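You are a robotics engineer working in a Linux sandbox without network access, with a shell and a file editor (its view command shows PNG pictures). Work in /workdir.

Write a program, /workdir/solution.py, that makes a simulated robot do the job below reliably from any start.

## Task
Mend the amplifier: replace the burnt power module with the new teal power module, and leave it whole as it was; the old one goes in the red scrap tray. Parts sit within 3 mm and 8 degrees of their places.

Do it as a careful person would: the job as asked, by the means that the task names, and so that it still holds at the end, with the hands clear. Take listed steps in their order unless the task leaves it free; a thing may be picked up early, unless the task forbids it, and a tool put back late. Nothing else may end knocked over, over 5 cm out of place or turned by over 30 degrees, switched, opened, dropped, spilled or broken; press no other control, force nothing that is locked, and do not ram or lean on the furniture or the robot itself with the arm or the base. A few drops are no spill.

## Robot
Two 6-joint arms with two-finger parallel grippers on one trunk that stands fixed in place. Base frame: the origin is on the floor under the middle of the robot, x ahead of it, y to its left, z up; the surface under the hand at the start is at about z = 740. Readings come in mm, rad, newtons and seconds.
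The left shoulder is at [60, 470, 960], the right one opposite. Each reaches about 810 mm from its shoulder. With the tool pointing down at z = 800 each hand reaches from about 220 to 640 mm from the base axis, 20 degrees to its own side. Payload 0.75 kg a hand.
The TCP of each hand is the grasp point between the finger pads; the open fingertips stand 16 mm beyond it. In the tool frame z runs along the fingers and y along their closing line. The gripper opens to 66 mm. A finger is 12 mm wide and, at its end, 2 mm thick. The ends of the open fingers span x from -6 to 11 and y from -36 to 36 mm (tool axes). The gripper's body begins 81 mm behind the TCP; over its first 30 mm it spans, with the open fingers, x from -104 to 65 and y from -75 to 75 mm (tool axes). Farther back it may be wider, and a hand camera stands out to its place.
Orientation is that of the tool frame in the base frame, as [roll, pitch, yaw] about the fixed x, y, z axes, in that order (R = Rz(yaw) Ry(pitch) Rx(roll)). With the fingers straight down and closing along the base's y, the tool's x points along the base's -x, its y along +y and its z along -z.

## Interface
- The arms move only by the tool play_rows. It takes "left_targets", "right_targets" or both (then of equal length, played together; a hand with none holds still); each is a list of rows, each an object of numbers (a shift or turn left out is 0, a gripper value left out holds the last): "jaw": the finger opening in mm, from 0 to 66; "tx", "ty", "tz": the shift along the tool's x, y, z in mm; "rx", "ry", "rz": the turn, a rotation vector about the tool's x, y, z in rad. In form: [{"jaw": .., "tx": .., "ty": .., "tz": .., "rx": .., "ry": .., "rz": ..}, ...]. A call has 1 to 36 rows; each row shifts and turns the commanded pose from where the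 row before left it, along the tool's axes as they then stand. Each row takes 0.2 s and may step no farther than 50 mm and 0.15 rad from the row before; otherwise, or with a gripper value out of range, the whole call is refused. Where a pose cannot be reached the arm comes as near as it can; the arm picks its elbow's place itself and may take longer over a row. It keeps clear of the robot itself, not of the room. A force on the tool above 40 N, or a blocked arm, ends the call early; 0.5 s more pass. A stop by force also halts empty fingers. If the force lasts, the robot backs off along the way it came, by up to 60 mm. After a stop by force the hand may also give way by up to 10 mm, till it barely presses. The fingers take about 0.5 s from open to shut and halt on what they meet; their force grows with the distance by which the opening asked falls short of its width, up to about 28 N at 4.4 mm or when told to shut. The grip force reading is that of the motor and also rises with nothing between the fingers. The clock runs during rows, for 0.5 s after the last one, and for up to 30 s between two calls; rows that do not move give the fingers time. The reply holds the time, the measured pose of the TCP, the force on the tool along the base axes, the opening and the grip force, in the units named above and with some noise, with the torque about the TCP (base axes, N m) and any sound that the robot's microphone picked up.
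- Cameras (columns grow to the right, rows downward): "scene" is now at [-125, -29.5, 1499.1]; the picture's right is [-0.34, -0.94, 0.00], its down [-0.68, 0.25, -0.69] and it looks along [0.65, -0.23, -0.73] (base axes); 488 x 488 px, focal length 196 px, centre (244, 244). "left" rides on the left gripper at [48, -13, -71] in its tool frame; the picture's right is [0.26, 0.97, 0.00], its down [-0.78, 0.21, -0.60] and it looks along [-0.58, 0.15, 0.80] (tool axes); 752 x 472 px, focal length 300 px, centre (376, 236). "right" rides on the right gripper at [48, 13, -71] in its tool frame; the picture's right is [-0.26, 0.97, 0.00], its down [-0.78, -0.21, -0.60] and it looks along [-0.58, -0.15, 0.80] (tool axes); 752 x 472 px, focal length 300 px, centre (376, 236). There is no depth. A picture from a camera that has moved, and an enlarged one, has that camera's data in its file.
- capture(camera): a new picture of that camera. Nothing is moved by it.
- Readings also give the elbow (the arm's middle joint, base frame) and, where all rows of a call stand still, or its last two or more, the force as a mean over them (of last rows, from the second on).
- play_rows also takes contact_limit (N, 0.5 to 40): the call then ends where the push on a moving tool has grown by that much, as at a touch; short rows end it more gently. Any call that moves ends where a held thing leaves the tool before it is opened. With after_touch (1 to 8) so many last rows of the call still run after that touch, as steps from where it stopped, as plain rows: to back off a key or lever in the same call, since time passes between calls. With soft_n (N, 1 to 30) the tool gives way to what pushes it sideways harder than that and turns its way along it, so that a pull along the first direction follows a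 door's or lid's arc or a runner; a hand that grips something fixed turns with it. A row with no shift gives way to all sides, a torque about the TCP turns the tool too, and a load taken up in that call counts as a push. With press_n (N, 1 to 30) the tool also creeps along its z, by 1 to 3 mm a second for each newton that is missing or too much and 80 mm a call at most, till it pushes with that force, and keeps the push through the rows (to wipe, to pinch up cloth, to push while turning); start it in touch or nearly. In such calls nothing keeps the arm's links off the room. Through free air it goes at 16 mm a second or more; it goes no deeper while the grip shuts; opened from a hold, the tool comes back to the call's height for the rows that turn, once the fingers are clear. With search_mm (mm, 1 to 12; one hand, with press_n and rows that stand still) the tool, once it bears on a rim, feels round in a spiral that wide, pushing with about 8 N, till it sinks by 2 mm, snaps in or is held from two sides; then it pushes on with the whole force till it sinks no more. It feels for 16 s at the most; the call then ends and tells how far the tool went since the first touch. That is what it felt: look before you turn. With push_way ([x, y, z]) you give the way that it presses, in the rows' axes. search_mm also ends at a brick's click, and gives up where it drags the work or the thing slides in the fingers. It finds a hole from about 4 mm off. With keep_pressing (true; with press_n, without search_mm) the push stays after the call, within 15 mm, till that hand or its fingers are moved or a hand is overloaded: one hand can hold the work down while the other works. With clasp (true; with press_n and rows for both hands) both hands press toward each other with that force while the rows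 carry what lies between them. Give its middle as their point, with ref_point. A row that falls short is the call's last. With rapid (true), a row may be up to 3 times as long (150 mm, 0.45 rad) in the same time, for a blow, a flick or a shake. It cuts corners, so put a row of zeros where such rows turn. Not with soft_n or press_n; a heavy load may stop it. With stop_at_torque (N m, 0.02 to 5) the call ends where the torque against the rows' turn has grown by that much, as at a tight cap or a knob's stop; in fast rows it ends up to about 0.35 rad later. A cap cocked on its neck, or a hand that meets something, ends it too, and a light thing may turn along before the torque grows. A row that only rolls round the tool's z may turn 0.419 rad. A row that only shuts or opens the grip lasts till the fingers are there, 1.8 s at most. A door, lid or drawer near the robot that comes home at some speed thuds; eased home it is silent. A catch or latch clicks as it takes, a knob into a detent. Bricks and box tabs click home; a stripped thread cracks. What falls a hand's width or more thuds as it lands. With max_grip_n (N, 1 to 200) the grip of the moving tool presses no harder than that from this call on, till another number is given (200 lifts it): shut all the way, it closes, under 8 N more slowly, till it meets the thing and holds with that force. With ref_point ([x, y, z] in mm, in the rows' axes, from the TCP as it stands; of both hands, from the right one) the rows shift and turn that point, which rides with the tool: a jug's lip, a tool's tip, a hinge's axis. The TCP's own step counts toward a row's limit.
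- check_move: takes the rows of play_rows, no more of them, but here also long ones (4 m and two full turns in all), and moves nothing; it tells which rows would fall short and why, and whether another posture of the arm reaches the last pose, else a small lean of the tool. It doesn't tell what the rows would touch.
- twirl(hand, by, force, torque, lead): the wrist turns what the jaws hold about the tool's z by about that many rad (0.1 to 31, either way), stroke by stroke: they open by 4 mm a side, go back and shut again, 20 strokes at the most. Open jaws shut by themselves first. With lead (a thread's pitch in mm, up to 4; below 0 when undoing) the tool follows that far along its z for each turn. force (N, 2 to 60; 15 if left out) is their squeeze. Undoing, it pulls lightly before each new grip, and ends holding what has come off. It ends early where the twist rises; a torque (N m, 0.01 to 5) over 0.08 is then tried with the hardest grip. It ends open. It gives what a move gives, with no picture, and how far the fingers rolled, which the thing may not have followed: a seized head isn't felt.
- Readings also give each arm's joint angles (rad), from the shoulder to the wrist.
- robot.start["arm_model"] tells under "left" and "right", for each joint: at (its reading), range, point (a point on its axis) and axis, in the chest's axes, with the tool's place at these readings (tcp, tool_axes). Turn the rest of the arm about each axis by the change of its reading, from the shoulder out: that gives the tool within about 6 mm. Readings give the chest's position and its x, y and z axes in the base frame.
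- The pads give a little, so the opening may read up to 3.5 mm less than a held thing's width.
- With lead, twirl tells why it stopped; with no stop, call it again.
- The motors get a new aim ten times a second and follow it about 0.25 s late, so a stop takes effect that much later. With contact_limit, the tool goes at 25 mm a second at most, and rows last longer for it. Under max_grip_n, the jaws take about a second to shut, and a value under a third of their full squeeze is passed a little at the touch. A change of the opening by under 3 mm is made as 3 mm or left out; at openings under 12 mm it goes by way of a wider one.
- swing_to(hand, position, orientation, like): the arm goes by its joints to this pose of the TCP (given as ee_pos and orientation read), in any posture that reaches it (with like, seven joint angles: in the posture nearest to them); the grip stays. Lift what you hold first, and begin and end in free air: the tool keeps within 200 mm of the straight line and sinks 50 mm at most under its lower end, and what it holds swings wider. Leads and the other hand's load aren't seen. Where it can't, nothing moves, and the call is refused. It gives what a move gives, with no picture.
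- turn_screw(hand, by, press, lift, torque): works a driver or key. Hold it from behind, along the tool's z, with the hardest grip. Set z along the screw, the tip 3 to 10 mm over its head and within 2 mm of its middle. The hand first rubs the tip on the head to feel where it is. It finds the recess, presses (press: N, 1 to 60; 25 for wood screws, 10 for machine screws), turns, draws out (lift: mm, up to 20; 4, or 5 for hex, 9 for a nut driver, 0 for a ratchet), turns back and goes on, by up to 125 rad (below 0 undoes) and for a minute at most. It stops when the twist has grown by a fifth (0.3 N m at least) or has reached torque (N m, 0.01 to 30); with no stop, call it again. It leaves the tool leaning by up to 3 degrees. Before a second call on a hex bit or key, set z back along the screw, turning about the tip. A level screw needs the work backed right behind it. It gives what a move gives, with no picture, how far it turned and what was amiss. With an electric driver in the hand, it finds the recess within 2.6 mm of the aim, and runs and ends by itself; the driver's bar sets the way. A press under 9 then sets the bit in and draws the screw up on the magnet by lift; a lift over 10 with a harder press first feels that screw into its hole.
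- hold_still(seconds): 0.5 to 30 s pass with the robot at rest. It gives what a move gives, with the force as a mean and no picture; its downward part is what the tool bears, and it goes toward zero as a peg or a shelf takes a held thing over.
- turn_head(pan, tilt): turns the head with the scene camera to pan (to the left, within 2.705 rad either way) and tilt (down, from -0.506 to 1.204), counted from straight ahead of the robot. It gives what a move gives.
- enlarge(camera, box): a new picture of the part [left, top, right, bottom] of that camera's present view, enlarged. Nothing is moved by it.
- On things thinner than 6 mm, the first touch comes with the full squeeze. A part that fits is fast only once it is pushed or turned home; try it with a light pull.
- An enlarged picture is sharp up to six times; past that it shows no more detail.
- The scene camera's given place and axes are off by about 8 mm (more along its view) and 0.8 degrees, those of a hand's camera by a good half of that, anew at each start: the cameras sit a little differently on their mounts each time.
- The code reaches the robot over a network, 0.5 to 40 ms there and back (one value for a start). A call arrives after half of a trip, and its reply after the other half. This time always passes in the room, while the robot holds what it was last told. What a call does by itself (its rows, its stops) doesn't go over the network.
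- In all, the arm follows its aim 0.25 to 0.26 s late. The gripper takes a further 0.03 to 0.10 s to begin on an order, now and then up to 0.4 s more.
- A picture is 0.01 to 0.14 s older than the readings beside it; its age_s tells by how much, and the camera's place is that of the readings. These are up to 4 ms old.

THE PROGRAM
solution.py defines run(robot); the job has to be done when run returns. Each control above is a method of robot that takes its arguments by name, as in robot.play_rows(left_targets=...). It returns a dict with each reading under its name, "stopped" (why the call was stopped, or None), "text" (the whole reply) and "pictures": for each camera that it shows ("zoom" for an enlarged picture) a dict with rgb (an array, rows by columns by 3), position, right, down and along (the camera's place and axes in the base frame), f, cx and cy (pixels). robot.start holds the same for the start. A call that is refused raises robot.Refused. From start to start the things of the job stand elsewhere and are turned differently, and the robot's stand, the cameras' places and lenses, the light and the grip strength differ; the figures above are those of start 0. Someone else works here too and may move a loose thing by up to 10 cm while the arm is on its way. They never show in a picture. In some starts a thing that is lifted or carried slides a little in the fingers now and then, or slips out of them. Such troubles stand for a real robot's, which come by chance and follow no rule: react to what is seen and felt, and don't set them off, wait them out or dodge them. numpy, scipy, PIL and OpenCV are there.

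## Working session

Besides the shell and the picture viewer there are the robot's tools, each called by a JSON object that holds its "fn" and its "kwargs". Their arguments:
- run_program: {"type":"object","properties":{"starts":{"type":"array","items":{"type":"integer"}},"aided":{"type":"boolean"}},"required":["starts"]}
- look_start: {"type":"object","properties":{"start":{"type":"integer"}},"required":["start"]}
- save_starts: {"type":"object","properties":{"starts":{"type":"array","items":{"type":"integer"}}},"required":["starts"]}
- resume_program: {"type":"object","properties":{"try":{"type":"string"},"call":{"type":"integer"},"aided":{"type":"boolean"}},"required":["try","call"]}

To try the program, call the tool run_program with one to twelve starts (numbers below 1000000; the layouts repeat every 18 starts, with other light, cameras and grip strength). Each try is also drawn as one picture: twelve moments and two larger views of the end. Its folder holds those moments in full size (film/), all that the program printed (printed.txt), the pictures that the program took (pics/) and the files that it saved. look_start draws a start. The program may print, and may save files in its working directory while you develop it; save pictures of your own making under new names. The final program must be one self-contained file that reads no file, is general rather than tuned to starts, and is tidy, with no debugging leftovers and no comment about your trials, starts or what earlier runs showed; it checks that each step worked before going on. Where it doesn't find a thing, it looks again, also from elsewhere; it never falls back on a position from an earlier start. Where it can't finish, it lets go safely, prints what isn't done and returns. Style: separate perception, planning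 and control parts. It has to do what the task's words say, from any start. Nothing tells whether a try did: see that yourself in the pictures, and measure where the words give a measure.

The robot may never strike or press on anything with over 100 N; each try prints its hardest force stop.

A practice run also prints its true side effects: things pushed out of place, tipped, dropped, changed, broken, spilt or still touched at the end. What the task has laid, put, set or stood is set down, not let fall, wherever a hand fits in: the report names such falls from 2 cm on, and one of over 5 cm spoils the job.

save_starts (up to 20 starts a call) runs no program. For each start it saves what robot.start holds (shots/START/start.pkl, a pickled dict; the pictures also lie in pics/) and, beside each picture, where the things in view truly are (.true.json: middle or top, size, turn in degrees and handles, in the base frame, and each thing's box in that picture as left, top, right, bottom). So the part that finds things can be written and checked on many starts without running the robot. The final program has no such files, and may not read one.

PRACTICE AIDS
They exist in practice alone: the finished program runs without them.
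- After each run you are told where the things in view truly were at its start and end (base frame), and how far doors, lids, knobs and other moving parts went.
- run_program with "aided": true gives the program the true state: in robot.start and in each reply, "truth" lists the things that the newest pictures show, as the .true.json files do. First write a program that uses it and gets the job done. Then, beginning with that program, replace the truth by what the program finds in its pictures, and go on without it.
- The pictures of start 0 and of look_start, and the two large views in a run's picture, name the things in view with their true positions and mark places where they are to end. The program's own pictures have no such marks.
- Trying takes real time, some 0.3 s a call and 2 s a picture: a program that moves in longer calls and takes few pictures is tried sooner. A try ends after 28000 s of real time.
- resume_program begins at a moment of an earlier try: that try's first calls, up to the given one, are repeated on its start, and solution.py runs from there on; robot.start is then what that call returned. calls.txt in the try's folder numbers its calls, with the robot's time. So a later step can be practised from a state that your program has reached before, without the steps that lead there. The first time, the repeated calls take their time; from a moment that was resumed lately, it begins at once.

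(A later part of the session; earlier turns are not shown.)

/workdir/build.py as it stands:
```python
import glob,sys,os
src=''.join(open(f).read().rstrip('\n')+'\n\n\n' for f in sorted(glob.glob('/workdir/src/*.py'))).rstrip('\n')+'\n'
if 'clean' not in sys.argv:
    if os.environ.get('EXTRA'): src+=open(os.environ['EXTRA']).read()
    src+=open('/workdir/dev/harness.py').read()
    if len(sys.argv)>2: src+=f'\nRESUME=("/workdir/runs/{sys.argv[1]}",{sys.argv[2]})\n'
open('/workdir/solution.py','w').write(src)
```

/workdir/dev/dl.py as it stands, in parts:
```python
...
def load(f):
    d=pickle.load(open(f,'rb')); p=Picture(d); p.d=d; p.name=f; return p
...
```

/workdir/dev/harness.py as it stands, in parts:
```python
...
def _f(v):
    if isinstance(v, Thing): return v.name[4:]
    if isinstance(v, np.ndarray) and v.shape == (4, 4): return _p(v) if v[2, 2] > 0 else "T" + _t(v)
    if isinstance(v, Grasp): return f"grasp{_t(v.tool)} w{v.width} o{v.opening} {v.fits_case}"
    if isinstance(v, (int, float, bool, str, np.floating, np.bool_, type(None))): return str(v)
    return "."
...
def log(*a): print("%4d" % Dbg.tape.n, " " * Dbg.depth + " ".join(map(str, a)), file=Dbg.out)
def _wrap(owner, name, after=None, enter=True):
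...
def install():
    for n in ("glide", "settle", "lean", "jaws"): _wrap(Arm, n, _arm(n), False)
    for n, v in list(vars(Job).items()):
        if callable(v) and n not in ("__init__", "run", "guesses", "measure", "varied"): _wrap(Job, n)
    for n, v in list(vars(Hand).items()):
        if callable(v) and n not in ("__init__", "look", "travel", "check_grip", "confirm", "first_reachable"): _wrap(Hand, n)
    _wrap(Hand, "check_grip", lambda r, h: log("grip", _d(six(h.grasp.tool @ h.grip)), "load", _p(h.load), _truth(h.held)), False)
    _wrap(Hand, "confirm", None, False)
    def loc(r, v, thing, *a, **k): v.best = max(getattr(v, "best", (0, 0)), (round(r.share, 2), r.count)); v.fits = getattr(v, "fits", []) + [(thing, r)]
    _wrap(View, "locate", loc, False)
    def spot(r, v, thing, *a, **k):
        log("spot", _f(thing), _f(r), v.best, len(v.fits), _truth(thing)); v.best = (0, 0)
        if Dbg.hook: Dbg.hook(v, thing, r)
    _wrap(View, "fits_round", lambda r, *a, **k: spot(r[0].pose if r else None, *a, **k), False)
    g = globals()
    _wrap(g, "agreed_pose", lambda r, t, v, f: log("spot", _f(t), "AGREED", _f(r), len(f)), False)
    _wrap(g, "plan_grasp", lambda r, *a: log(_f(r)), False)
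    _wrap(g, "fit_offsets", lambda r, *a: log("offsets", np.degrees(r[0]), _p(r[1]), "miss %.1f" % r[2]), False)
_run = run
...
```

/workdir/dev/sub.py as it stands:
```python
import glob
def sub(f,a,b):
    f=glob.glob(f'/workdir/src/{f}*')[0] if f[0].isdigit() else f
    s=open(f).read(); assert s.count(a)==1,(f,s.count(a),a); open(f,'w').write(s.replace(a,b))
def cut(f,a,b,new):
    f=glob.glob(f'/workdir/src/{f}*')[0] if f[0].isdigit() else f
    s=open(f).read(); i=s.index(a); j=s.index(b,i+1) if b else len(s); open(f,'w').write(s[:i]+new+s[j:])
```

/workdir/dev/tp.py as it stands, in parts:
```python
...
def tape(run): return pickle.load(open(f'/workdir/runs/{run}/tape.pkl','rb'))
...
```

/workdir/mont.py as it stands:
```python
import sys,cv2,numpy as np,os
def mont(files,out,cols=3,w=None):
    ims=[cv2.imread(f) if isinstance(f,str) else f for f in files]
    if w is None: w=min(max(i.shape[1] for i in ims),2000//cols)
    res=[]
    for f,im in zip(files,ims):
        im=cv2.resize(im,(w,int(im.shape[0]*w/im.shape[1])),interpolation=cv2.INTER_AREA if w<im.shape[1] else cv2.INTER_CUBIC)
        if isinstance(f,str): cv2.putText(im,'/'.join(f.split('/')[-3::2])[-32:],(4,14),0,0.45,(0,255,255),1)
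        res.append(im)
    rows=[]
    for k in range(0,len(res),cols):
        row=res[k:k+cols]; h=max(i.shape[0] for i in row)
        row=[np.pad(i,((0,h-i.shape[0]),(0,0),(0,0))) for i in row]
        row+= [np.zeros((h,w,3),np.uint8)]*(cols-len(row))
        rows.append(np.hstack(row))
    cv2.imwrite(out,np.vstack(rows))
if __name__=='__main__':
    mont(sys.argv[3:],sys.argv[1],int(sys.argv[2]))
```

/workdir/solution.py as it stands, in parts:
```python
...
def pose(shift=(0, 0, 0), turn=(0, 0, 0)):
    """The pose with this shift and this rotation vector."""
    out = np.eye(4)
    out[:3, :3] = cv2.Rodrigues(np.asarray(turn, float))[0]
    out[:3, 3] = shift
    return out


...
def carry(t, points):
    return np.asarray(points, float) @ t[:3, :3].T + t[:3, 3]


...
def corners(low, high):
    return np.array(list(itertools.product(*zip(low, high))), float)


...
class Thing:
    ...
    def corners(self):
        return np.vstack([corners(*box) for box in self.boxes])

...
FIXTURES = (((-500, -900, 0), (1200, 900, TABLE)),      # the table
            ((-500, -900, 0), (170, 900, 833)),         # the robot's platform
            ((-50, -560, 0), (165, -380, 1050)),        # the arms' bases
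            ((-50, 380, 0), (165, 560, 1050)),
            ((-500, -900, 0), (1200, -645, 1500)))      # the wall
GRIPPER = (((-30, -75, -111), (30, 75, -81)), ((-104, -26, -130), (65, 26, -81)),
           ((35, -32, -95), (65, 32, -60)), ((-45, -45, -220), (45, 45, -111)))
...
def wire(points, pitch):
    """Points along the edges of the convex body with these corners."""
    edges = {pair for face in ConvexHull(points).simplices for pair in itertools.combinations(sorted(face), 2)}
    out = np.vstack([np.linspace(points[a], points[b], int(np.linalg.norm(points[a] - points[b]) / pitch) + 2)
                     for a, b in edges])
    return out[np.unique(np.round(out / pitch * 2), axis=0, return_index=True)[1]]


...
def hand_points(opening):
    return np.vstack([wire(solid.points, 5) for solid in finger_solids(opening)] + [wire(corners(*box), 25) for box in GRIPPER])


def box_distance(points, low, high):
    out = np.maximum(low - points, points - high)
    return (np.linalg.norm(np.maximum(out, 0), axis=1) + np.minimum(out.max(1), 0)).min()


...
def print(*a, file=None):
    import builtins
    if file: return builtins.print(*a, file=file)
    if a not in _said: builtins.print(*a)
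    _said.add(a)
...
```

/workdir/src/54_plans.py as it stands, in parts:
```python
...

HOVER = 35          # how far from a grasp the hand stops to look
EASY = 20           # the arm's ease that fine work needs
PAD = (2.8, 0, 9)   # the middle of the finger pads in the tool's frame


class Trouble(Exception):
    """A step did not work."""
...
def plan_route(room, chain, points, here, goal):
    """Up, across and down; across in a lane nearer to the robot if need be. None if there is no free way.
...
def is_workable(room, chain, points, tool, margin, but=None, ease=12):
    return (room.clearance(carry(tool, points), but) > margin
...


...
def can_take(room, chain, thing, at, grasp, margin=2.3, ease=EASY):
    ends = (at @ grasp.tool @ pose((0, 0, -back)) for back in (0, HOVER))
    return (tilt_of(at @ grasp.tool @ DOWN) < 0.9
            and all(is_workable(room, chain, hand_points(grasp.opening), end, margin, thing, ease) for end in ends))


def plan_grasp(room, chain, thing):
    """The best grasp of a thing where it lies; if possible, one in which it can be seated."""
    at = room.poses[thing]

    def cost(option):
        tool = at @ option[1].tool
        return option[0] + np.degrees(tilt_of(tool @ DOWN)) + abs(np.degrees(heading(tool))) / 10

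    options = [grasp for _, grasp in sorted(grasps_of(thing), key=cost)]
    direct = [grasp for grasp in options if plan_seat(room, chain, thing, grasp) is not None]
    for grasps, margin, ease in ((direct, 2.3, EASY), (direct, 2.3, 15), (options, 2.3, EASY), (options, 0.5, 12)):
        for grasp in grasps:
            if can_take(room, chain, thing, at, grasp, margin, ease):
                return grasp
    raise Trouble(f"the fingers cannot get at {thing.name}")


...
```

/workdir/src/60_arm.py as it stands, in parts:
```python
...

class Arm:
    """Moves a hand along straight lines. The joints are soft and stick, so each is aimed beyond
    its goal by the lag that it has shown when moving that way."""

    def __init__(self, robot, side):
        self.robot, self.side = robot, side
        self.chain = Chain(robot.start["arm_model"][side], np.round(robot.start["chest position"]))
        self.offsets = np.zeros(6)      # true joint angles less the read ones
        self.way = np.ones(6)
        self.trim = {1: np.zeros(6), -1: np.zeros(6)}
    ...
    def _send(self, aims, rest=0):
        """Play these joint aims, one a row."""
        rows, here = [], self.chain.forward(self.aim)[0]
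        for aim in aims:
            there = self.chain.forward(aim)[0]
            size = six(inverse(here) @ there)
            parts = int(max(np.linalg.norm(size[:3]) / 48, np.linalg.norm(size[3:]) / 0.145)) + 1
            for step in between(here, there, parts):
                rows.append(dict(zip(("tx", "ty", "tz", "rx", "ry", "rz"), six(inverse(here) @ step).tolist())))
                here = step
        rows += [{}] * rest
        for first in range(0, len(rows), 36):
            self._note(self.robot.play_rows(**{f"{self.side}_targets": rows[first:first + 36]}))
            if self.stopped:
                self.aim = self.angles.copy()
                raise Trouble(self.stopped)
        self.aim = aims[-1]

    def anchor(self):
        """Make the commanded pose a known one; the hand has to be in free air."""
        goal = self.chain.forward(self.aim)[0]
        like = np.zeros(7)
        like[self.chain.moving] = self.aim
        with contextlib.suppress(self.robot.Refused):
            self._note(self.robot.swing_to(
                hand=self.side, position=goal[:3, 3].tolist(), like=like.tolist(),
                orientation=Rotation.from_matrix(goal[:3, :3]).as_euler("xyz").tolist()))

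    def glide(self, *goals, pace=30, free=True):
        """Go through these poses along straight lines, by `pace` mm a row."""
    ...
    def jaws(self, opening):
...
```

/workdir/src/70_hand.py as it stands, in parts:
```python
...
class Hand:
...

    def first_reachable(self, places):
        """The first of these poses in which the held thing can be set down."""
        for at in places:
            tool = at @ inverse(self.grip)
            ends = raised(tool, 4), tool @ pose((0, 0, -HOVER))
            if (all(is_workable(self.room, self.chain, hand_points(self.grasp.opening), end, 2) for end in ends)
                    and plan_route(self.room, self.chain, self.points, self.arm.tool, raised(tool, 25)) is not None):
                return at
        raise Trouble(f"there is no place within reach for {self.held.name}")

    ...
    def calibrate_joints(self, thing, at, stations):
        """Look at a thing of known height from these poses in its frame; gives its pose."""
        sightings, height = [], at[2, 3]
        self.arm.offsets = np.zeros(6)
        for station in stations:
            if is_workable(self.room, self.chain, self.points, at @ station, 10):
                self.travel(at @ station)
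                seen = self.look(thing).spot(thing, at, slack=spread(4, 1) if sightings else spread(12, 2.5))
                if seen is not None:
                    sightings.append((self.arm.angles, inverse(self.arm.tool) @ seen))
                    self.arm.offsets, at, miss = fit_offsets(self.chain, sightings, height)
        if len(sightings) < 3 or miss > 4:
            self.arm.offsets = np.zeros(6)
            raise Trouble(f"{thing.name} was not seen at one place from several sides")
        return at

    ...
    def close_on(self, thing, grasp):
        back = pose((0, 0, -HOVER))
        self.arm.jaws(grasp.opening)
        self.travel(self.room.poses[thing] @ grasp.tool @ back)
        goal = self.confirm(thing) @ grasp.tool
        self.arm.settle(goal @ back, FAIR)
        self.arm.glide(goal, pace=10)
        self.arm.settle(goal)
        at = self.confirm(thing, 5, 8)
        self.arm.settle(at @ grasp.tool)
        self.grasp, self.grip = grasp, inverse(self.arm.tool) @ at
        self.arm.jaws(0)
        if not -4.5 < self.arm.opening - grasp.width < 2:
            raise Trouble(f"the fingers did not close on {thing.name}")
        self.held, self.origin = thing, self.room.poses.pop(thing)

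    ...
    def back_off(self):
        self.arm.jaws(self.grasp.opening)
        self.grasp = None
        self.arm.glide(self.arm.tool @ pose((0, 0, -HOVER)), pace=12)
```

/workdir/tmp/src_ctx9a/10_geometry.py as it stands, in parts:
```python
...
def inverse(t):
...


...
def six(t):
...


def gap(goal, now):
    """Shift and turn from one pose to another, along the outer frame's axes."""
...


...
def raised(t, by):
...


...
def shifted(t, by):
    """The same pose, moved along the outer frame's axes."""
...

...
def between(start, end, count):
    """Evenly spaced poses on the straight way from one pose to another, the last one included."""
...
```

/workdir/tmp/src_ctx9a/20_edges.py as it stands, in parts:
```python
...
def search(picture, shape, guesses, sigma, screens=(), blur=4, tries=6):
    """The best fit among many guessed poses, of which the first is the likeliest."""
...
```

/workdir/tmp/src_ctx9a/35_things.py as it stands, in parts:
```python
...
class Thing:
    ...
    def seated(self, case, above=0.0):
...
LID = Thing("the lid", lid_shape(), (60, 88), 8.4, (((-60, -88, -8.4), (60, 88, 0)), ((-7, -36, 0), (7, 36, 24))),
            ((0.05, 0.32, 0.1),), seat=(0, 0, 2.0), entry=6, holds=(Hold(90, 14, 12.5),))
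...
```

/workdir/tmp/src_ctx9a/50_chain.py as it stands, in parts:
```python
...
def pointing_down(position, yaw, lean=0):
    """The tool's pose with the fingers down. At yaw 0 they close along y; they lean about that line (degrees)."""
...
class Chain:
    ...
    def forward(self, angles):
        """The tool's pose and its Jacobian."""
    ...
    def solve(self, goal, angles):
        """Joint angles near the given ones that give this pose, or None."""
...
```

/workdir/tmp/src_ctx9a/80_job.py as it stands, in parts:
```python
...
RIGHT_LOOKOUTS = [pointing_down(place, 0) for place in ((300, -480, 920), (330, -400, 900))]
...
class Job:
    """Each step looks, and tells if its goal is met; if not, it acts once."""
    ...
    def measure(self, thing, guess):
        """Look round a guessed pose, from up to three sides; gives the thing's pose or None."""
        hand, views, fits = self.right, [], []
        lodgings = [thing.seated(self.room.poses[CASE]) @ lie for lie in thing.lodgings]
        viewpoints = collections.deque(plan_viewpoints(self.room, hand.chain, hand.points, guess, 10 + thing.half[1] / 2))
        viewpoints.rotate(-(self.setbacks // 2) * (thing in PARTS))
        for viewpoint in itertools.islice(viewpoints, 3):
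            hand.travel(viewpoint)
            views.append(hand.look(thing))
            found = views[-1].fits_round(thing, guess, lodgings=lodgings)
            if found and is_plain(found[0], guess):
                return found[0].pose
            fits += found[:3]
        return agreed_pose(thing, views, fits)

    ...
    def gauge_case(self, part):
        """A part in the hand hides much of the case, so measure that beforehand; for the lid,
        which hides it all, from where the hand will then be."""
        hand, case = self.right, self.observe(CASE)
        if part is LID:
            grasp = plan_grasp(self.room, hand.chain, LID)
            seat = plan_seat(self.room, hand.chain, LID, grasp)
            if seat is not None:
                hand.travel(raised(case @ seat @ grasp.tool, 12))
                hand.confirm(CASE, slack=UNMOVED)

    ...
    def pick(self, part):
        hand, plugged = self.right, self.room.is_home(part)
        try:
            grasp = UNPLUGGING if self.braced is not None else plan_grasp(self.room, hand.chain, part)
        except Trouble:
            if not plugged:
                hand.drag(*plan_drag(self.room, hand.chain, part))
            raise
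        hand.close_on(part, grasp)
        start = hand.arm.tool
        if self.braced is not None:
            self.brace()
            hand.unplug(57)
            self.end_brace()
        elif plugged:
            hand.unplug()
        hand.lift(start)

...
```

View /workdir/runs/037_start114/film.png

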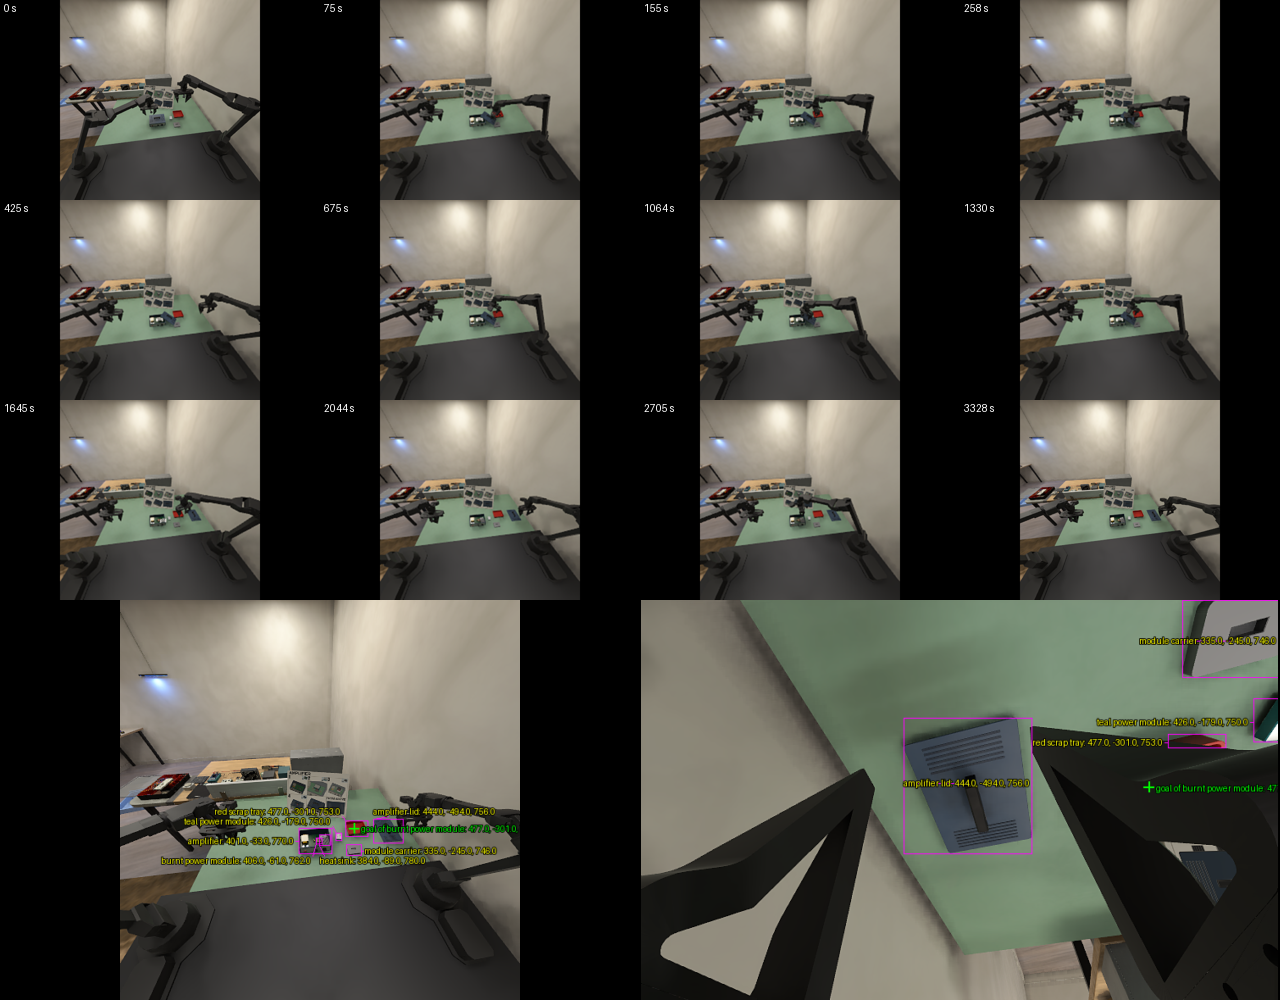

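```bash
cd /workdir; cat dev/dl.py; cat > dev/t63.py <<'EOF'
from dl import *
import re
for run in ('037_start135','036_start127'):
    t=pickle.load(open(f'runs/{run}/tape.pkl','rb'))
    for n,(name,kw,r) in enumerate(t):
        for k in r:
            if 'reach' in k:
                T=pose(r['right_ee_pos'],Rotation.from_euler('xyz',r['right_orientation']).as_rotvec())
                pts=carry(T,hand_points(round(r['right_gripper_width'])))
                print(run,n,T[:3,3],[round(box_distance(pts,*np.array(b)),1) for b in FIXTURES[1:3]],[round(box_distance(carry(T,wire(corners(*g),5)),*np.array(FIXTURES[1])),1) for g in GRIPPER],r[k][-45:])
EOF
PYTHONPATH=$PYTHONPATH:dev:. python3 dev/t63.py; grep -l check_move -r dev runs/*/solution.py | head
```

```text
import glob,pickle,sys,os
sys.path.insert(0,'/workdir')
from mont import mont
for _f in sorted(glob.glob('/workdir/src/*.py')): exec(compile(open(_f).read(),_f,'exec'))
np.set_printoptions(precision=2,suppress=True,linewidth=200)
def load(f):
    d=pickle.load(open(f,'rb')); p=Picture(d); p.d=d; p.name=f; return p
def draw(p,items,k=1,gamma=1):
    im=(255*(p.rgb[:,:,::-1]/255.)**gamma).astype('u1'); im=cv2.resize(im,None,fx=k,fy=k,interpolation=cv2.INTER_CUBIC)
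    for n,it in enumerate(items):
        shape,seen=it[:2]; rows=shape.visible(seen,it[2] if len(it)>2 else ())
        for u in p.project(carry(seen,rows[:,0])):
            if abs(u).max()<1e4: cv2.circle(im,(int((u[0]*k-.5)*16),int((u[1]*k-.5)*16)),12,[(0,0,255),(255,0,255),(0,255,255),(255,128,0)][n%4],-1,cv2.LINE_AA,4)
    return im
def rect(p,seen,z,x0,x1,y0,y1,res,gamma=1,grid=10,axes=(0,1,2)):
    xs=np.arange(x0,x1,res)+res/2; ys=np.arange(y0,y1,res)+res/2
    X,Y=np.meshgrid(xs,ys,indexing='ij'); P=np.zeros(X.shape+(3,)); P[...,axes[0]]=X; P[...,axes[1]]=Y; P[...,axes[2]]=z
    im=sample(p.plain,p.project(carry(seen,P)))[:,:,::-1]; im=(255*(im/255.)**gamma).astype('u1').copy()
    if grid:
        for x in range(int(np.ceil(x0/grid))*grid,int(x1),grid):
            v=int((x-x0)/res); cv2.line(im,(0,v),(12,v),(0,0,255),1); cv2.putText(im,str(x),(14,v+4),0,.4,(0,0,255),1)
            for y in range(int(np.ceil(y0/grid))*grid,int(y1),grid): cv2.circle(im,(int((y-y0)/res),v),1,(0,0,255),-1)
        for y in range(int(np.ceil(y0/grid))*grid,int(y1),grid):
            u=int((y-y0)/res); cv2.line(im,(u,0),(u,12),(0,0,255),1); cv2.putText(im,str(y),(u-10,24),0,.4,(0,0,255),1)
    return im
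def dsix(T): s=six(T); s[3:]=np.degrees(s[3:]); return s
def read_pose(r,h='right'):
    T=np.eye(4); T[:3,:3]=Rotation.from_euler('xyz',r[h+'_orientation']).as_matrix(); T[:3,3]=r[h+'_ee_pos']; return T

CAM0=np.eye(4); CAM0[:3,:3]=Rotation.from_matrix(np.array([[-0.256,0.967,0],[-0.776,-0.2055,-0.597],[-0.577,-0.153,0.802]]).T).as_matrix(); CAM0[:3,3]=[48,12.8,-70.9]
def fit_params(build,q0,obs,fixed=(),iters=4,reach=3,verbose=True,sigma=None,per_pic=False):
    """obs: list of [pictures, seen, screens, (prior)]"""
    q=dict(q0); names=[k for k in q if k not in fixed]; sigma=spread(20,5) if sigma is None else sigma
    for it in range(iters):
        cache={}
        def get(p):
            key=id(p) if per_pic else 0
            if key not in cache:
                a=(p,) if per_pic else ()
                shape=build(*a,**q); cache[key]=shape,np.stack([(build(*a,**{**q,k:q[k]+1e-5}).data[:,0]-shape.data[:,0])/1e-5 for k in names],-1),{r.tobytes():i for i,r in enumerate(shape.data)}
            return cache[key]
        H=np.eye(len(names))*1.; g=np.zeros(len(names)); shares=[]
        for o in obs:
            prior=o[3] if len(o)>3 else o[1]
            fit=refine([(p,get(p)[0]) for p in o[0]],o[1],prior,sigma,o[2],(5,3,3)); o[1]=fit.seen; shares.append(fit.share); seen=o[1]
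            Js=[];Ms=[];Ws=[]
            for p in o[0]:
                shape,D,key=get(p)
                rows=shape.visible(seen,o[2]); idx=np.array([key[r.tobytes()] for r in rows])
                pts,px,n=project_edges(p,rows,seen[:3,:3],seen[:3,3]); keep=p.inside(px,8)
                if keep.sum()<5: continue
                off,clear=find_edges(p,px[keep],n[keep],rows[keep,3],reach)
                ray=pts[keep,:2]/pts[keep,2:]; n=n[keep]
                pull=np.column_stack([n,-np.sum(n*ray,1)])*(p.f/pts[keep,2])[:,None]@seen[:3,:3]
                Js.append(np.hstack([pull,np.cross(rows[keep,0],pull),np.einsum('ni,nik->nk',pull,D[idx[keep]])])); Ms.append(off); Ws.append(clear/(1+(off/(reach/3))**2)**2)
            if not Js: continue
            J=np.vstack(Js); m=np.concatenate(Ms); w=np.concatenate(Ws)
            A=J.T*w@J; b=J.T@(w*m); A[:6,:6]+=np.diag(sigma**-2); b[:6]-=six(inverse(prior)@seen)/sigma**2; Ai=np.linalg.inv(A[:6,:6])
            H+=A[6:,6:]-A[6:,:6]@Ai@A[:6,6:]; g+=b[6:]-A[6:,:6]@Ai@b[:6]
        st=np.linalg.solve(H,g)
        for k,s in zip(names,st): q[k]+=s
    if verbose:
        sd=np.sqrt(np.diag(np.linalg.inv(H)))
        print(' '.join(f'{k}={q[k]:.2f}({s:.2f})' for k,s in zip(names,sd))); print('shares',np.array(shares))
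    return q
def calib(d):
    ps=[load(f) for f in sorted(glob.glob(d+'/p*_f.pkl'))[:3]]
    js=[p.d['read']['right_gripper_width'] for p in ps]
    f=search(ps[0],finger_shape(js[0]),inverse(CAM0)@scatter(spread(5,0.3),4000),spread(10,0.5),blur=5)
    f=refine([(p,finger_shape(j)) for p,j in zip(ps,js)],f.seen,inverse(CAM0),spread(4,.3),reaches=(5,3,3,2))
    return f.seen
def scr(p,tool): return [(finger_solids(round(p.d['read']['right_gripper_width'])),tool)]
def plot(series,title='',size=(640,400),dots=True):
    W,H=size; im=np.full((H,W,3),255,np.uint8)
    xs=np.concatenate([np.ravel(s[0]) for s in series]); ys=np.concatenate([np.ravel(s[1]) for s in series])
    x0,x1,y0,y1=xs.min(),xs.max()+1e-9,ys.min(),ys.max()+1e-9
    f=lambda x,y:(int(45+(x-x0)/(x1-x0)*(W-55)),int(H-22-(y-y0)/(y1-y0)*(H-42)))
    def ticks(a,b):
        s=10**np.floor(np.log10((b-a)/4)); s*=[k for k in(1,2,5,10) if (b-a)/(s*k)<=10][0]; return np.arange(np.ceil(a/s)*s,b,s)
    for t in ticks(x0,x1): cv2.line(im,f(t,y0),f(t,y1),(220,)*3); cv2.putText(im,f'{t:.4g}',(f(t,y0)[0]-12,H-6),0,.38,(0,0,0))
    for t in ticks(y0,y1): cv2.line(im,f(x0,t),f(x1,t),(220,)*3); cv2.putText(im,f'{t:.4g}',(2,f(x0,t)[1]+4),0,.38,(0,0,0))
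    for n,s in enumerate(series):
        c=[(200,0,0),(0,0,220),(0,150,0),(200,0,200),(0,160,200),(0,0,0)][n%6]; P=[f(x,y) for x,y in zip(*s[:2])]
        if len(s)<3: cv2.polylines(im,[np.array(P)],False,c,1,cv2.LINE_AA)
        if dots:
            for p in P: cv2.circle(im,p,2,c,-1)
    cv2.putText(im,title,(50,14),0,.5,(0,0,0)); return im
def view(f):
    p=load(f); v=View(p,p.pose,p.d.get('mat',None) if 'mat' in p.d else mat_tint(p),[(finger_solids(round(p.d['opening'])),inverse(p.d['mount']))]); v.d=p.d; v.tool=p.pose@inverse(p.d['mount']); return v

def sview(f):
    p=load(f); return View(p,p.pose,mat_tint(p))

import json
def png(f):
    return Picture({**json.load(open(f[:-3]+'json')),'rgb':cv2.imread(f)[:,:,::-1].copy()})
037_start135 181 [ 231.7 -344.1  768. ] [np.float64(9.8), np.float64(15.6)] [np.float64(13.6), np.float64(31.9), np.float64(11.0), np.float64(52.6)] he robot's body; short by 7.0 mm and 0.0 rad)
037_start135 200 [ 234.1 -343.7  765.5] [np.float64(11.7), np.float64(17.8)] [np.float64(12.3), np.float64(31.0), np.float64(11.7), np.float64(51.3)] he robot's body; short by 3.0 mm and 0.0 rad)
037_start135 218 [ 233.3 -342.3  765.2] [np.float64(10.4), np.float64(17.4)] [np.float64(11.5), np.float64(29.8), np.float64(10.4), np.float64(50.3)] he robot's body; short by 6.0 mm and 0.0 rad)
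037_start135 234 [ 233.6 -344.5  765.3] [np.float64(11.4), np.float64(17.1)] [np.float64(11.9), np.float64(30.8), np.float64(11.4), np.float64(51.0)] he robot's body; short by 4.0 mm and 0.0 rad)
037_start135 252 [ 234.1 -343.5  765.1] [np.float64(11.5), np.float64(17.8)] [np.float64(11.8), np.float64(30.6), np.float64(11.5), np.float64(50.8)] he robot's body; short by 4.0 mm and 0.0 rad)
037_start135 269 [ 232.9 -343.8  765.3] [np.float64(11.1), np.float64(17.2)] [np.float64(12.1), np.float64(30.8), np.float64(11.1), np.float64(51.1)] he robot's body; short by 4.0 mm and 0.0 rad)
037_start135 286 [ 232.3 -342.8  766.8] [np.float64(10.5), np.float64(17.0)] [np.float64(12.7), np.float64(31.3), np.float64(10.9), np.float64(51.8)] he robot's body; short by 5.0 mm and 0.0 rad)
037_start135 312 [ 233.5 -343.7  765.1] [np.float64(11.0), np.float64(17.5)] [np.float64(11.3), np.float64(30.4), np.float64(11.0), np.float64(50.5)] he robot's body; short by 4.0 mm and 0.0 rad)
037_start135 337 [ 233.8 -343.4  765.2] [np.float64(11.3), np.float64(17.6)] [np.float64(11.9), np.float64(30.6), np.float64(11.3), np.float64(50.9)] he robot's body; short by 5.0 mm and 0.0 rad)
037_start135 358 [ 232.3 -343.8  765.5] [np.float64(10.0), np.float64(16.3)] [np.float64(11.5), np.float64(30.0), np.float64(10.0), np.float64(50.4)] he robot's body; short by 4.0 mm and 0.0 rad)
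037_start135 379 [ 233.9 -344.5  765.8] [np.float64(9.4), np.float64(17.4)] [np.float64(12.4), np.float64(31.4), np.float64(11.9), np.float64(51.5)] he robot's body; short by 6.0 mm and 0.0 rad)
036_start127 156 [ 226.6 -502.2  840.2] [np.float64(15.1), np.float64(-16.4)] [np.float64(90.0), np.float64(90.0), np.float64(68.7), np.float64(119.9)] e robot's body; short by 2.0 mm and 0.07 rad)
036_start127 158 [ 226.2 -500.2  840.2] [np.float64(14.4), np.float64(-15.9)] [np.float64(89.9), np.float64(91.1), np.float64(69.4), np.float64(119.8)]  robot's body; short by 1.0 mm and 0.052 rad)
036_start127 162 [ 243.6 -482.7  846.6] [np.float64(57.3), np.float64(-26.5)] [np.float64(98.6), np.float64(96.1), np.float64(125.2), np.float64(127.0)]  the shoulder); short by 1.0 mm and 0.14 rad)
036_start127 413 [ 216.8 -451.3  840.1] [np.float64(15.8), np.float64(-17.9)] [np.float64(89.9), np.float64(89.8), np.float64(68.8), np.float64(119.8)] e robot's body; short by 1.0 mm and 0.07 rad)
runs/003_start0/solution.py
```

```bash
cd /workdir; grep -n -B6 -A12 check_move runs/003_start0/solution.py | head -60; head -c 1500 runs/003_start0/printed.txt
```

```text
23-        print(tag,r['time'],P[:3,3],None if T is None else (P[:3,3]-T[:3,3],np.degrees(Ro.from_matrix(P[:3,:3]@T[:3,:3].T).as_rotvec())),r[h+'_contact_force'],r[h+'_gripper_width'],r['stopped'],list(r['pictures']))
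24-    r=robot.play_rows(right_targets=[{}]); show('zero',r); print(r['text'])
25-    r=robot.play_rows(right_targets=[{}]*3); show('zero',r); print(r['text'])
26-    r=robot.play_rows(right_targets=[{}]); show('zero',r)
27-    C=pose(r,h)
28-    T=down([350,-250,900])
29:    print(robot.check_move(right_targets=rows_to(C,T))['text'])
30-    r=robot.play_rows(right_targets=rows_to(C,T)); show('move',r,T); C=T
31-    r=robot.hold_still(seconds=1); show('hold',r,T)
32-    r=robot.play_rows(right_targets=[{}]); show('zero',r,T)
33-    for ax in 'xyz':
34-        for sg in (1,1,1,1,1,1,1,1,-1,-1,-1,-1,-1,-1,-1,-1,-1,-1,-1,-1,1,1,1,1):
35-            T=C.copy(); T['xyz'.index(ax),3]+=sg
36-            r=robot.play_rows(right_targets=rows_to(C,T)); C=T; show(ax+str(sg),r,T)
37-    for j in (66,50,35,20,10,0):
38-        r=robot.play_rows(right_targets=[{'jaw':j}]); show('jaw',r,T)
39-        r=robot.capture(camera='right')
40-    print(r['text'], r.keys())
/workdir/runs/003_start0
zero 0.8 [ 352.8 -224.9 1050.4] None [1.3, 0.7, 0.8] 66.0 None []
time: 0.8
left_ee_pos: [345.9, 70.2, 964.9]
left_orientation: [3.133, -0.011, -3.141]
left_contact_force: [-0.1, -0.2, 0.0]
left_mean force: [0.15, -0.34, 0.47]
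left_wrist_torque: [0.04, -0.06, -0.01]
left_gripper_width: 66.0
left_grasp_force: 0.0
left_joint angles: [0.948, 0.499, 0.0, 1.173, 0.003, 1.484, 0.948]
left_elbow: [174.0, 311.1, 1195.0]
right_ee_pos: [352.8, -224.9, 1050.4]
right_orientation: [-3.133, -0.009, 3.14]
right_contact_force: [1.3, 0.7, 0.8]
right_mean force: [0.44, 0.34, 0.31]
right_wrist_torque: [-0.01, -0.03, 0.01]
right_gripper_width: 66.0
right_grasp_force: 0.0
right_joint angles: [0.696, 0.084, 0.0, 1.499, 0.0, 1.571, 0.696]
right_elbow: [124.9, -415.9, 1254.1]
right joints allow a turn about the tool's z of: [2.269, -3.665]
chest position: [0.1, -0.1, 960.3]
chest axes: [[1.0, 0.0, 0.0], [0.0, 1.0, 0.0], [0.0, 0.0, 1.0]]
head pan, tilt: [-0.344, 0.815]
zero 1.9 [ 352.8 -225.  1050.4] None [0.1, -0.1, -0.9] 66.0 None []
time: 1.9
left_ee_pos: [345.9, 70.3, 964.9]
left_orientation: [3.133, -0.011, -3.141]
left_contact_force: [-0.3, -1.1, -0.7]
left_mean force: [0.02, -0.41, -0.02]
left_wrist_torque: [0.03, -0.04, 0.03]
left_gripper_width: 66.0
left_grasp_force: 0.1
left_joint angles: [0.948, 0.499, 0.0, 1.173, 0.003, 1.484, 0.948]
left_elbow: [174.0, 311.1, 1195.0]
right_ee_pos: [352.8, -225.0, 1050.4]
right_orientation: [-3.133, -0.009, 3.14]
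right_contact_for
```

```bash
cd /workdir; grep -i -m3 -A3 "row\|reach" runs/003_start0/printed.txt | head; cat > dev/x6.py <<'EOF'
# dev only: map the robot's own body with check_move
def _probe(self):
    import re
    arm = self.right.arm; out = []
    arm.anchor(); arm.glide(RIGHT_LOOKOUTS[0])
    def rows(*ts):
        here, r = arm.chain.forward(arm.aim)[0], []
        for t in ts:
            r.append(dict(zip(("tx", "ty", "tz", "rx", "ry", "rz"), six(inverse(here) @ t).tolist()))); here = t
        return r
    for opening in (66, 40):
        arm.jaws(opening)
        for y in (-470, -340, -150):
            for z in (760, 800, 840, 900):
                for yaw, lean in ((0, 0), (45, 0), (90, 0), (135, 0), (-45, 0), (0, -30), (0, 20), (60, 15)):
                    if opening == 40 and (z != 760 or y == -150): continue
                    xs = np.arange(300, 125, -5)
                    r = self.robot.check_move(right_targets=rows(*(pointing_down((x, y, z), yaw, lean) for x in xs)))
                    out.append((opening, y, z, yaw, lean, {k: v for k, v in r.items() if k != "pictures"}))
    pickle.dump(out, open("probe.pkl", "wb"))
Job.run = _probe
EOF
EXTRA=dev/x6.py python3 build.py
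```

```text
every row is in reach
move 4.6 [ 352.5 -248.4  907.5] (array([2.5, 1.6, 7.5]), array([ 0.49, -0.69,  0.09])) [1.4, 1.3, 4.9] 66.0 None []
hold 6.1 [ 351.7 -249.1  905.7] (array([1.7, 0.9, 5.7]), array([ 0.44, -0.57,  0.09])) [2.7, 2.0, 4.6] 66.0 None []
zero 6.8 [ 351.6 -249.2  905.5] (array([1.6, 0.8, 5.5]), array([ 0.38, -0.52,  0.09])) [1.2, 1.2, 4.6] 66.0 None []
```

{"fn": "run_program", "kwargs": {"starts": [135], "aided": true}}

```text
start 135: the program ran to its end; ended at 9 s after 116 calls; force stops 0; side effects: none; picture: runs/038_start135/film.png
truly, at the start (base frame, mm): teal power module middle [314.0, -347.0, 750.0], turned 61.0 degrees; amplifier lid middle [355.0, -30.0, 810.0], turned -90.0 degrees; red scrap tray top [425.0, -300.0, 744.0], turned -90.0 degrees; amplifier middle [349.0, -30.0, 770.0], turned -90.0 degrees; leaflet middle [611.0, 26.0, 873.0], turned -106.0 degrees; module carrier middle [285.0, -245.0, 746.0], turned -90.0 degrees; red scrap tray middle [425.0, -300.0, 753.0], turned -90.0 degrees
truly, at the end (base frame, mm): teal power module middle [314.0, -347.0, 750.0], turned 61.0 degrees; amplifier lid middle [355.0, -30.0, 810.0], turned -90.0 degrees; red scrap tray top [425.0, -300.0, 744.0], turned -90.0 degrees; amplifier middle [349.0, -30.0, 770.0], turned -90.0 degrees; red scrap tray middle [425.0, -300.0, 753.0], turned -90.0 degrees; leaflet middle [611.0, 26.0, 873.0], turned -106.0 degrees; module carrier middle [285.0, -245.0, 746.0], turned -90.0 degrees
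```

```bash
cd /workdir; cat > dev/t64.py <<'EOF'
from dl import *
import re
out=pickle.load(open('runs/038_start135/probe.pkl','rb'))
print(out[0][-1]['text'][:500]); print(out[1][-1].keys())
xs=np.arange(300,125,-5)
for o,y,z,yaw,lean,r in out:
    mm=re.search(r'row (\d+): ([^;]*); short by ([\d.]+)',r['text'])
    if not mm: print(o,y,z,yaw,lean,'ok'); continue
    x=xs[int(mm[1])-1]+float(mm[3]); T=pointing_down((x,y,z),yaw,lean); pts=carry(T,hand_points(o))
    print(o,y,z,yaw,lean,'row',mm[1],'x',x,mm[2][-12:],'plat %.0f base %.0f'%tuple(box_distance(pts,*np.array(b)) for b in FIXTURES[1:3]))
EOF
PYTHONPATH=$PYTHONPATH:dev:. python3 dev/t64.py
```

```text
right hand would fall short: row 15, 16, 17, 18, 19, 20, 21, 22, 23, 24, 25, 26, 27, 28, 29, 30, 31, 32, 33, 34, 35 (row 15: the arm would meet the robot's body; short by 7.0 mm and 0.0 rad; no clear posture reaches the last pose from here)
dict_keys(['stopped', 'text', 'right hand would fall short', 'truth'])
66 -470 760 0 0 row 15 x 237.0 robot's body plat 2 base 7
66 -470 760 45 0 row 14 x 241.0 robot's body plat 2 base 2
66 -470 760 90 0 row 12 x 253.0 robot's body plat 11 base 13
66 -470 760 135 0 row 12 x 251.0 robot's body plat 8 base -6
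66 -470 760 -45 0 row 14 x 241.0 robot's body plat 2 base 2
66 -470 760 0 -30 row 7 x 275.0 robot's body plat -7 base -39
66 -470 760 0 20 row 22 x 201.0 robot's body plat 2 base -5
66 -470 760 60 15 row 15 x 236.0 robot's body plat 4 base 2
66 -470 800 0 0 row 17 x 228.0 robot's body plat 27 base -2
66 -470 800 45 0 row 16 x 230.0 robot's body plat 0 base -9
66 -470 800 90 0 row 13 x 244.0 robot's body plat 11 base 4
66 -470 800 135 0 row 15 x 234.0 robot's body plat 12 base -23
66 -470 800 -45 0 row 16 x 231.0 robot's body plat 1 base -8
66 -470 800 0 -30 row 9 x 267.0 robot's body plat 3 base -47
66 -470 800 0 20 row 24 x 192.0 robot's body plat 8 base -14
66 -470 800 60 15 row 16 x 231.0 robot's body plat 1 base -3
66 -470 840 0 0 row 23 x 197.0 robot's body plat 16 base -33
66 -470 840 45 0 row 18 x 223.0 robot's body plat 16 base -16
66 -470 840 90 0 row 17 x 227.0 robot's body plat 16 base -13
66 -470 840 135 0 row 17 x 225.0 robot's body plat 21 base -32
66 -470 840 -45 0 row 17 x 226.0 robot's body plat 19 base -13
66 -470 840 0 -30 row 10 x 261.0 robot's body plat 27 base -44
66 -470 840 0 20 row 24 x 192.0 robot's body plat 8 base -14
66 -470 840 60 15 row 18 x 219.0 robot's body plat 9 base -15
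66 -470 900 0 0 row 27 x 176.0 robot's body plat 50 base -54
66 -470 900 45 0 row 23 x 194.0 robot's body plat 50 base -45
66 -470 900 90 0 row 22 x 201.0 robot's body plat 50 base -39
66 -470 900 135 0 row 23 x 193.0 robot's body plat 50 base -49
66 -470 900 -45 0 row 23 x 198.0 robot's body plat 50 base -41
66 -470 900 0 -30 row 18 x 219.0 robot's body plat 70 base -67
66 -470 900 0 20 row 26 x 179.0 robot's body plat 51 base -27
66 -470 900 60 15 row 23 x 195.0 robot's body plat 50 base -39
66 -340 760 0 0 row 15 x 237.0 robot's body plat 2 base 11
66 -340 760 45 0 row 14 x 241.0 robot's body plat 2 base 17
66 -340 760 90 0 row 12 x 253.0 robot's body plat 11 base 16
66 -340 760 135 0 row 14 x 243.0 robot's body plat 4 base 9
66 -340 760 -45 0 row 14 x 241.0 robot's body plat 2 base 8
66 -340 760 0 -30 row 7 x 275.0 robot's body plat -7 base -5
66 -340 760 0 20 row 24 x 189.0 robot's body plat -1 base 8
66 -340 760 60 15 row 15 x 236.0 robot's body plat 4 base 25
66 -340 800 0 0 row 23 x 196.0 robot's body plat 3 base -5
66 -340 800 45 0 row 16 x 230.0 robot's body plat 0 base 12
66 -340 800 90 0 row 15 x 235.0 robot's body plat 2 base 10
66 -340 800 135 0 row 16 x 232.0 robot's body plat 10 base 7
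66 -340 800 -45 0 row 16 x 230.0 robot's body plat 0 base 5
66 -340 800 0 -30 row 9 x 267.0 robot's body plat 3 base -5
66 -340 800 0 20 row 24 x 193.0 robot's body plat 9 base 8
66 -340 800 60 15 row 16 x 230.0 robot's body plat -0 base 20
66 -340 840 0 0 row 24 x 189.0 robot's body plat 8 base -6
66 -340 840 45 0 row 20 x 212.0 robot's body plat 6 base 0
66 -340 840 90 0 row 19 x 218.0 robot's body plat 8 base 8
66 -340 840 135 0 row 21 x 207.0 robot's body plat 5 base -6
66 -340 840 -45 0 row 20 x 211.0 robot's body plat 5 base -6
66 -340 840 0 -30 row 22 x 201.0 robot's body plat 16 base -35
66 -340 840 0 20 row 24 x 193.0 robot's body plat 9 base 8
66 -340 840 60 15 row 19 x 215.0 robot's body plat 5 base 15
66 -340 900 0 0 ok
66 -340 900 45 0 ok
66 -340 900 90 0 ok
66 -340 900 135 0 ok
66 -340 900 -45 0 ok
66 -340 900 0 -30 ok
66 -340 900 0 20 ok
66 -340 900 60 15 ok
66 -150 760 0 0 row 15 x 236.0 robot's body plat 1 base 160
66 -150 760 45 0 row 14 x 241.0 robot's body plat 2 base 170
66 -150 760 90 0 row 12 x 253.0 robot's body plat 11 base 174
66 -150 760 135 0 row 14 x 243.0 robot's body plat 4 base 162
66 -150 760 -45 0 row 14 x 240.0 robot's body plat 1 base 162
66 -150 760 0 -30 row 7 x 275.0 robot's body plat -7 base 158
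66 -150 760 0 20 row 24 x 189.0 robot's body plat -1 base 157
66 -150 760 60 15 row 15 x 236.0 robot's body plat 4 base 189
66 -150 800 0 0 row 23 x 197.0 robot's body plat 4 base 155
66 -150 800 45 0 row 16 x 231.0 robot's body plat 1 base 167
66 -150 800 90 0 row 15 x 235.0 robot's body plat 2 base 169
66 -150 800 135 0 row 16 x 232.0 robot's body plat 10 base 160
66 -150 800 -45 0 row 16 x 231.0 robot's body plat 1 base 159
66 -150 800 0 -30 row 9 x 266.0 robot's body plat 2 base 156
66 -150 800 0 20 row 24 x 194.0 robot's body plat 10 base 158
66 -150 800 60 15 row 16 x 230.0 robot's body plat -0 base 186
66 -150 840 0 0 row 24 x 189.0 robot's body plat 8 base 155
66 -150 840 45 0 row 20 x 211.0 robot's body plat 5 base 163
66 -150 840 90 0 row 19 x 218.0 robot's body plat 8 base 166
66 -150 840 135 0 row 21 x 207.0 robot's body plat 5 base 156
66 -150 840 -45 0 row 20 x 211.0 robot's body plat 5 base 156
66 -150 840 0 -30 row 25 x 188.0 robot's body plat 7 base 155
66 -150 840 0 20 row 23 x 193.0 robot's body plat 9 base 157
66 -150 840 60 15 row 19 x 215.0 robot's body plat 5 base 181
66 -150 900 0 0 ok
66 -150 900 45 0 ok
66 -150 900 90 0 ok
66 -150 900 135 0 ok
66 -150 900 -45 0 ok
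66 -150 900 0 -30 ok
66 -150 900 0 20 ok
66 -150 900 60 15 ok
40 -470 760 0 0 row 15 x 237.0 robot's body plat 2 base 7
40 -470 760 45 0 row 14 x 241.0 robot's body plat 2 base 2
40 -470 760 90 0 row 12 x 253.0 robot's body plat 11 base 13
40 -470 760 135 0 row 12 x 251.0 robot's body plat 8 base -6
40 -470 760 -45 0 row 14 x 241.0 robot's body plat 2 base 2
40 -470 760 0 -30 row 7 x 275.0 robot's body plat -7 base -39
40 -470 760 0 20 row 22 x 201.0 robot's body plat 2 base -5
40 -470 760 60 15 row 15 x 236.0 robot's body plat 10 base 2
40 -340 760 0 0 row 15 x 237.0 robot's body plat 2 base 11
40 -340 760 45 0 row 14 x 241.0 robot's body plat 2 base 17
40 -340 760 90 0 row 12 x 253.0 robot's body plat 11 base 16
40 -340 760 135 0 row 14 x 243.0 robot's body plat 8 base 9
40 -340 760 -45 0 row 14 x 241.0 robot's body plat 2 base 8
40 -340 760 0 -30 row 7 x 275.0 robot's body plat -7 base -5
40 -340 760 0 20 row 24 x 189.0 robot's body plat -1 base 8
40 -340 760 60 15 row 15 x 236.0 robot's body plat 10 base 25
```

```bash
cd /workdir; cat > tmp/ed.py <<'EOF'
from sub import sub,cut
sub('52','''            ((-50, -560, 0), (165, -380, 1050)),        # the arms' bases
            ((-50, 380, 0), (165, 560, 1050)),
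''','')
cut('60','    def _send(self, aims, rest=0):','        rows += [{}] * rest','''    def _rows(self, aims):
        """The rows that lead through these joint aims."""
        rows, here = [], self.chain.forward(self.aim)[0]
        for aim in aims:
            there = self.chain.forward(aim)[0]
            size = six(inverse(here) @ there)
            parts = int(max(np.linalg.norm(size[:3]) / 48, np.linalg.norm(size[3:]) / 0.145)) + 1
            for step in between(here, there, parts):
                rows.append(row_of(inverse(here) @ step))
                here = step
        return rows

    def _send(self, aims, rest=0):
        """Play these joint aims, one a row."""
        rows = self._rows(aims)
''')
EOF
echo
```

```text
(no output)
```

```bash
cd /workdir; cat > tmp/ed.py <<'EOF'
from sub import sub,cut
sub('52','''            ((-50, -560, 0), (165, -380, 1050)),        # the arms' bases
            ((-50, 380, 0), (165, 560, 1050)),
''','')
sub('60','''class Arm:
''','''def rows_through(poses):
    """The rows that lead from the first of these poses through the others."""
    return [dict(zip(("tx", "ty", "tz", "rx", "ry", "rz"), six(inverse(here) @ there).tolist()))
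            for here, there in zip(poses, poses[1:])]


class Arm:
''')
cut('60','        rows, here = [], self.chain.forward(self.aim)[0]','        for first in range(0, len(rows), 36)','''        poses = [self.chain.forward(self.aim)[0]]
        for there in (self.chain.forward(aim)[0] for aim in aims):
            size = gap(there, poses[-1])
            poses += between(poses[-1], there, int(max(np.linalg.norm(size[:3]) / 48, np.linalg.norm(size[3:]) / 0.145)) + 1)
        rows = rows_through(poses) + [{}] * rest
''')
sub('60','''    def anchor(self):''','''    def can_follow(self, goals):
        """Asks the robot whether the hand gets through these poses, and a little nearer to its body than the last."""
        aims = [self.chain.solve(goal, self.chain.at) for goal in (*goals, shifted(goals[-1], (-3, 0, -4)))]
        if any(aim is None for aim in aims):
            return False
        poses = [self.chain.forward(aim)[0] for aim in (self.aim, *(aims - self.offsets))]
        return "fall short" not in self.robot.check_move(**{f"{self.side}_targets": rows_through(poses)})["text"]

    def anchor(self):''')
sub('70','''    def first_reachable(self, places):''','''    def can_go(self, first, *then):
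        route = plan_route(self.room, self.chain, self.points, self.arm.tool, first)
        return route is not None and self.arm.can_follow([*route, *then])

    def choose_grasp(self, thing):
        at = self.room.poses[thing]
        for grasp in plan_grasps(self.room, self.chain, thing):
            if self.can_go(at @ grasp.tool @ BACK, at @ grasp.tool):
                return grasp
        raise Trouble(f"the fingers cannot get at {thing.name}")

    def first_reachable(self, places):''')
sub('70','''            ends = raised(tool, 4), tool @ pose((0, 0, -HOVER))
            if (all(is_workable(self.room, self.chain, hand_points(self.grasp.opening), end, 2) for end in ends)
                    and plan_route(self.room, self.chain, self.points, self.arm.tool, raised(tool, 25)) is not None):
''','''            points = hand_points(self.grasp.opening)
            if (all(is_workable(self.room, self.chain, points, end, 2) for end in (raised(tool, 4), tool @ BACK))
                    and self.can_go(raised(tool, 25), tool)):
''')
sub('70','''        back = pose((0, 0, -HOVER))
''','')
sub('70','grasp.tool @ back)','grasp.tool @ BACK)')
sub('70','goal @ back,','goal @ BACK,')
sub('70','self.arm.tool @ pose((0, 0, -HOVER))','self.arm.tool @ BACK')
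sub('70','if is_workable(self.room, self.chain, self.points, at @ station, 10):','if is_workable(self.room, self.chain, self.points, at @ station, 10):')
sub('54','''HOVER = 35          # how far from a grasp the hand stops to look
EASY = 20           # the arm's ease that fine work needs
PAD = (2.8, 0, 9)   # the middle of the finger pads in the tool's frame
''','''BACK = pose((0, 0, -35))    # from a grasp to where the hand stops to look
EASY = 20                   # the arm's ease that fine work needs
PAD = (2.8, 0, 9)           # the middle of the finger pads in the tool's frame
''')
sub('54','''    ends = (at @ grasp.tool @ pose((0, 0, -back)) for back in (0, HOVER))
''','''    ends = at @ grasp.tool, at @ grasp.tool @ BACK
''')
sub('54','''def plan_grasp(room, chain, thing):
    """The best grasp of a thing where it lies; if possible, one in which it can be seated."""''','''def plan_grasps(room, chain, thing):
    """Grasps of a thing where it lies, the best first; those in which it can be seated come before the others."""''')
sub('54','''        for grasp in grasps:
            if can_take(room, chain, thing, at, grasp, margin, ease):
                return grasp
    raise Trouble(f"the fingers cannot get at {thing.name}")
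''','''        yield from (grasp for grasp in grasps if can_take(room, chain, thing, at, grasp, margin, ease))
''')
sub('80','grasp = plan_grasp(self.room, hand.chain, LID)','grasp = hand.choose_grasp(LID)')
sub('80','plan_grasp(self.room, hand.chain, part)','hand.choose_grasp(part)')
sub('80','for viewpoint in itertools.islice(viewpoints, 3):','for viewpoint in itertools.islice(filter(hand.can_go, viewpoints), 3):')
sub('dev/harness.py','''    _wrap(g, "plan_grasp", lambda r, *a: log(_f(r)), False)
''','''    _wrap(Hand, "choose_grasp", lambda r, *a: log(_f(r)), False)
    _wrap(Arm, "can_follow", lambda r, a, g: r or log("cannot follow", _f(g[-1])), False)
''')
sub('dev/harness.py','"confirm", "first_reachable")','"confirm", "first_reachable", "can_go", "choose_grasp")')
EOF
PYTHONPATH=$PYTHONPATH:dev:. python3 tmp/ed.py; grep -n HOVER src/*; python3 build.py; UPTO=520 PYTHONPATH=$PYTHONPATH:dev:. nohup python3 dev/sets.py 037_start114 037_start132 033_start105 > tmp/sets.log 2>&1 &
```

```text
(no output)
```

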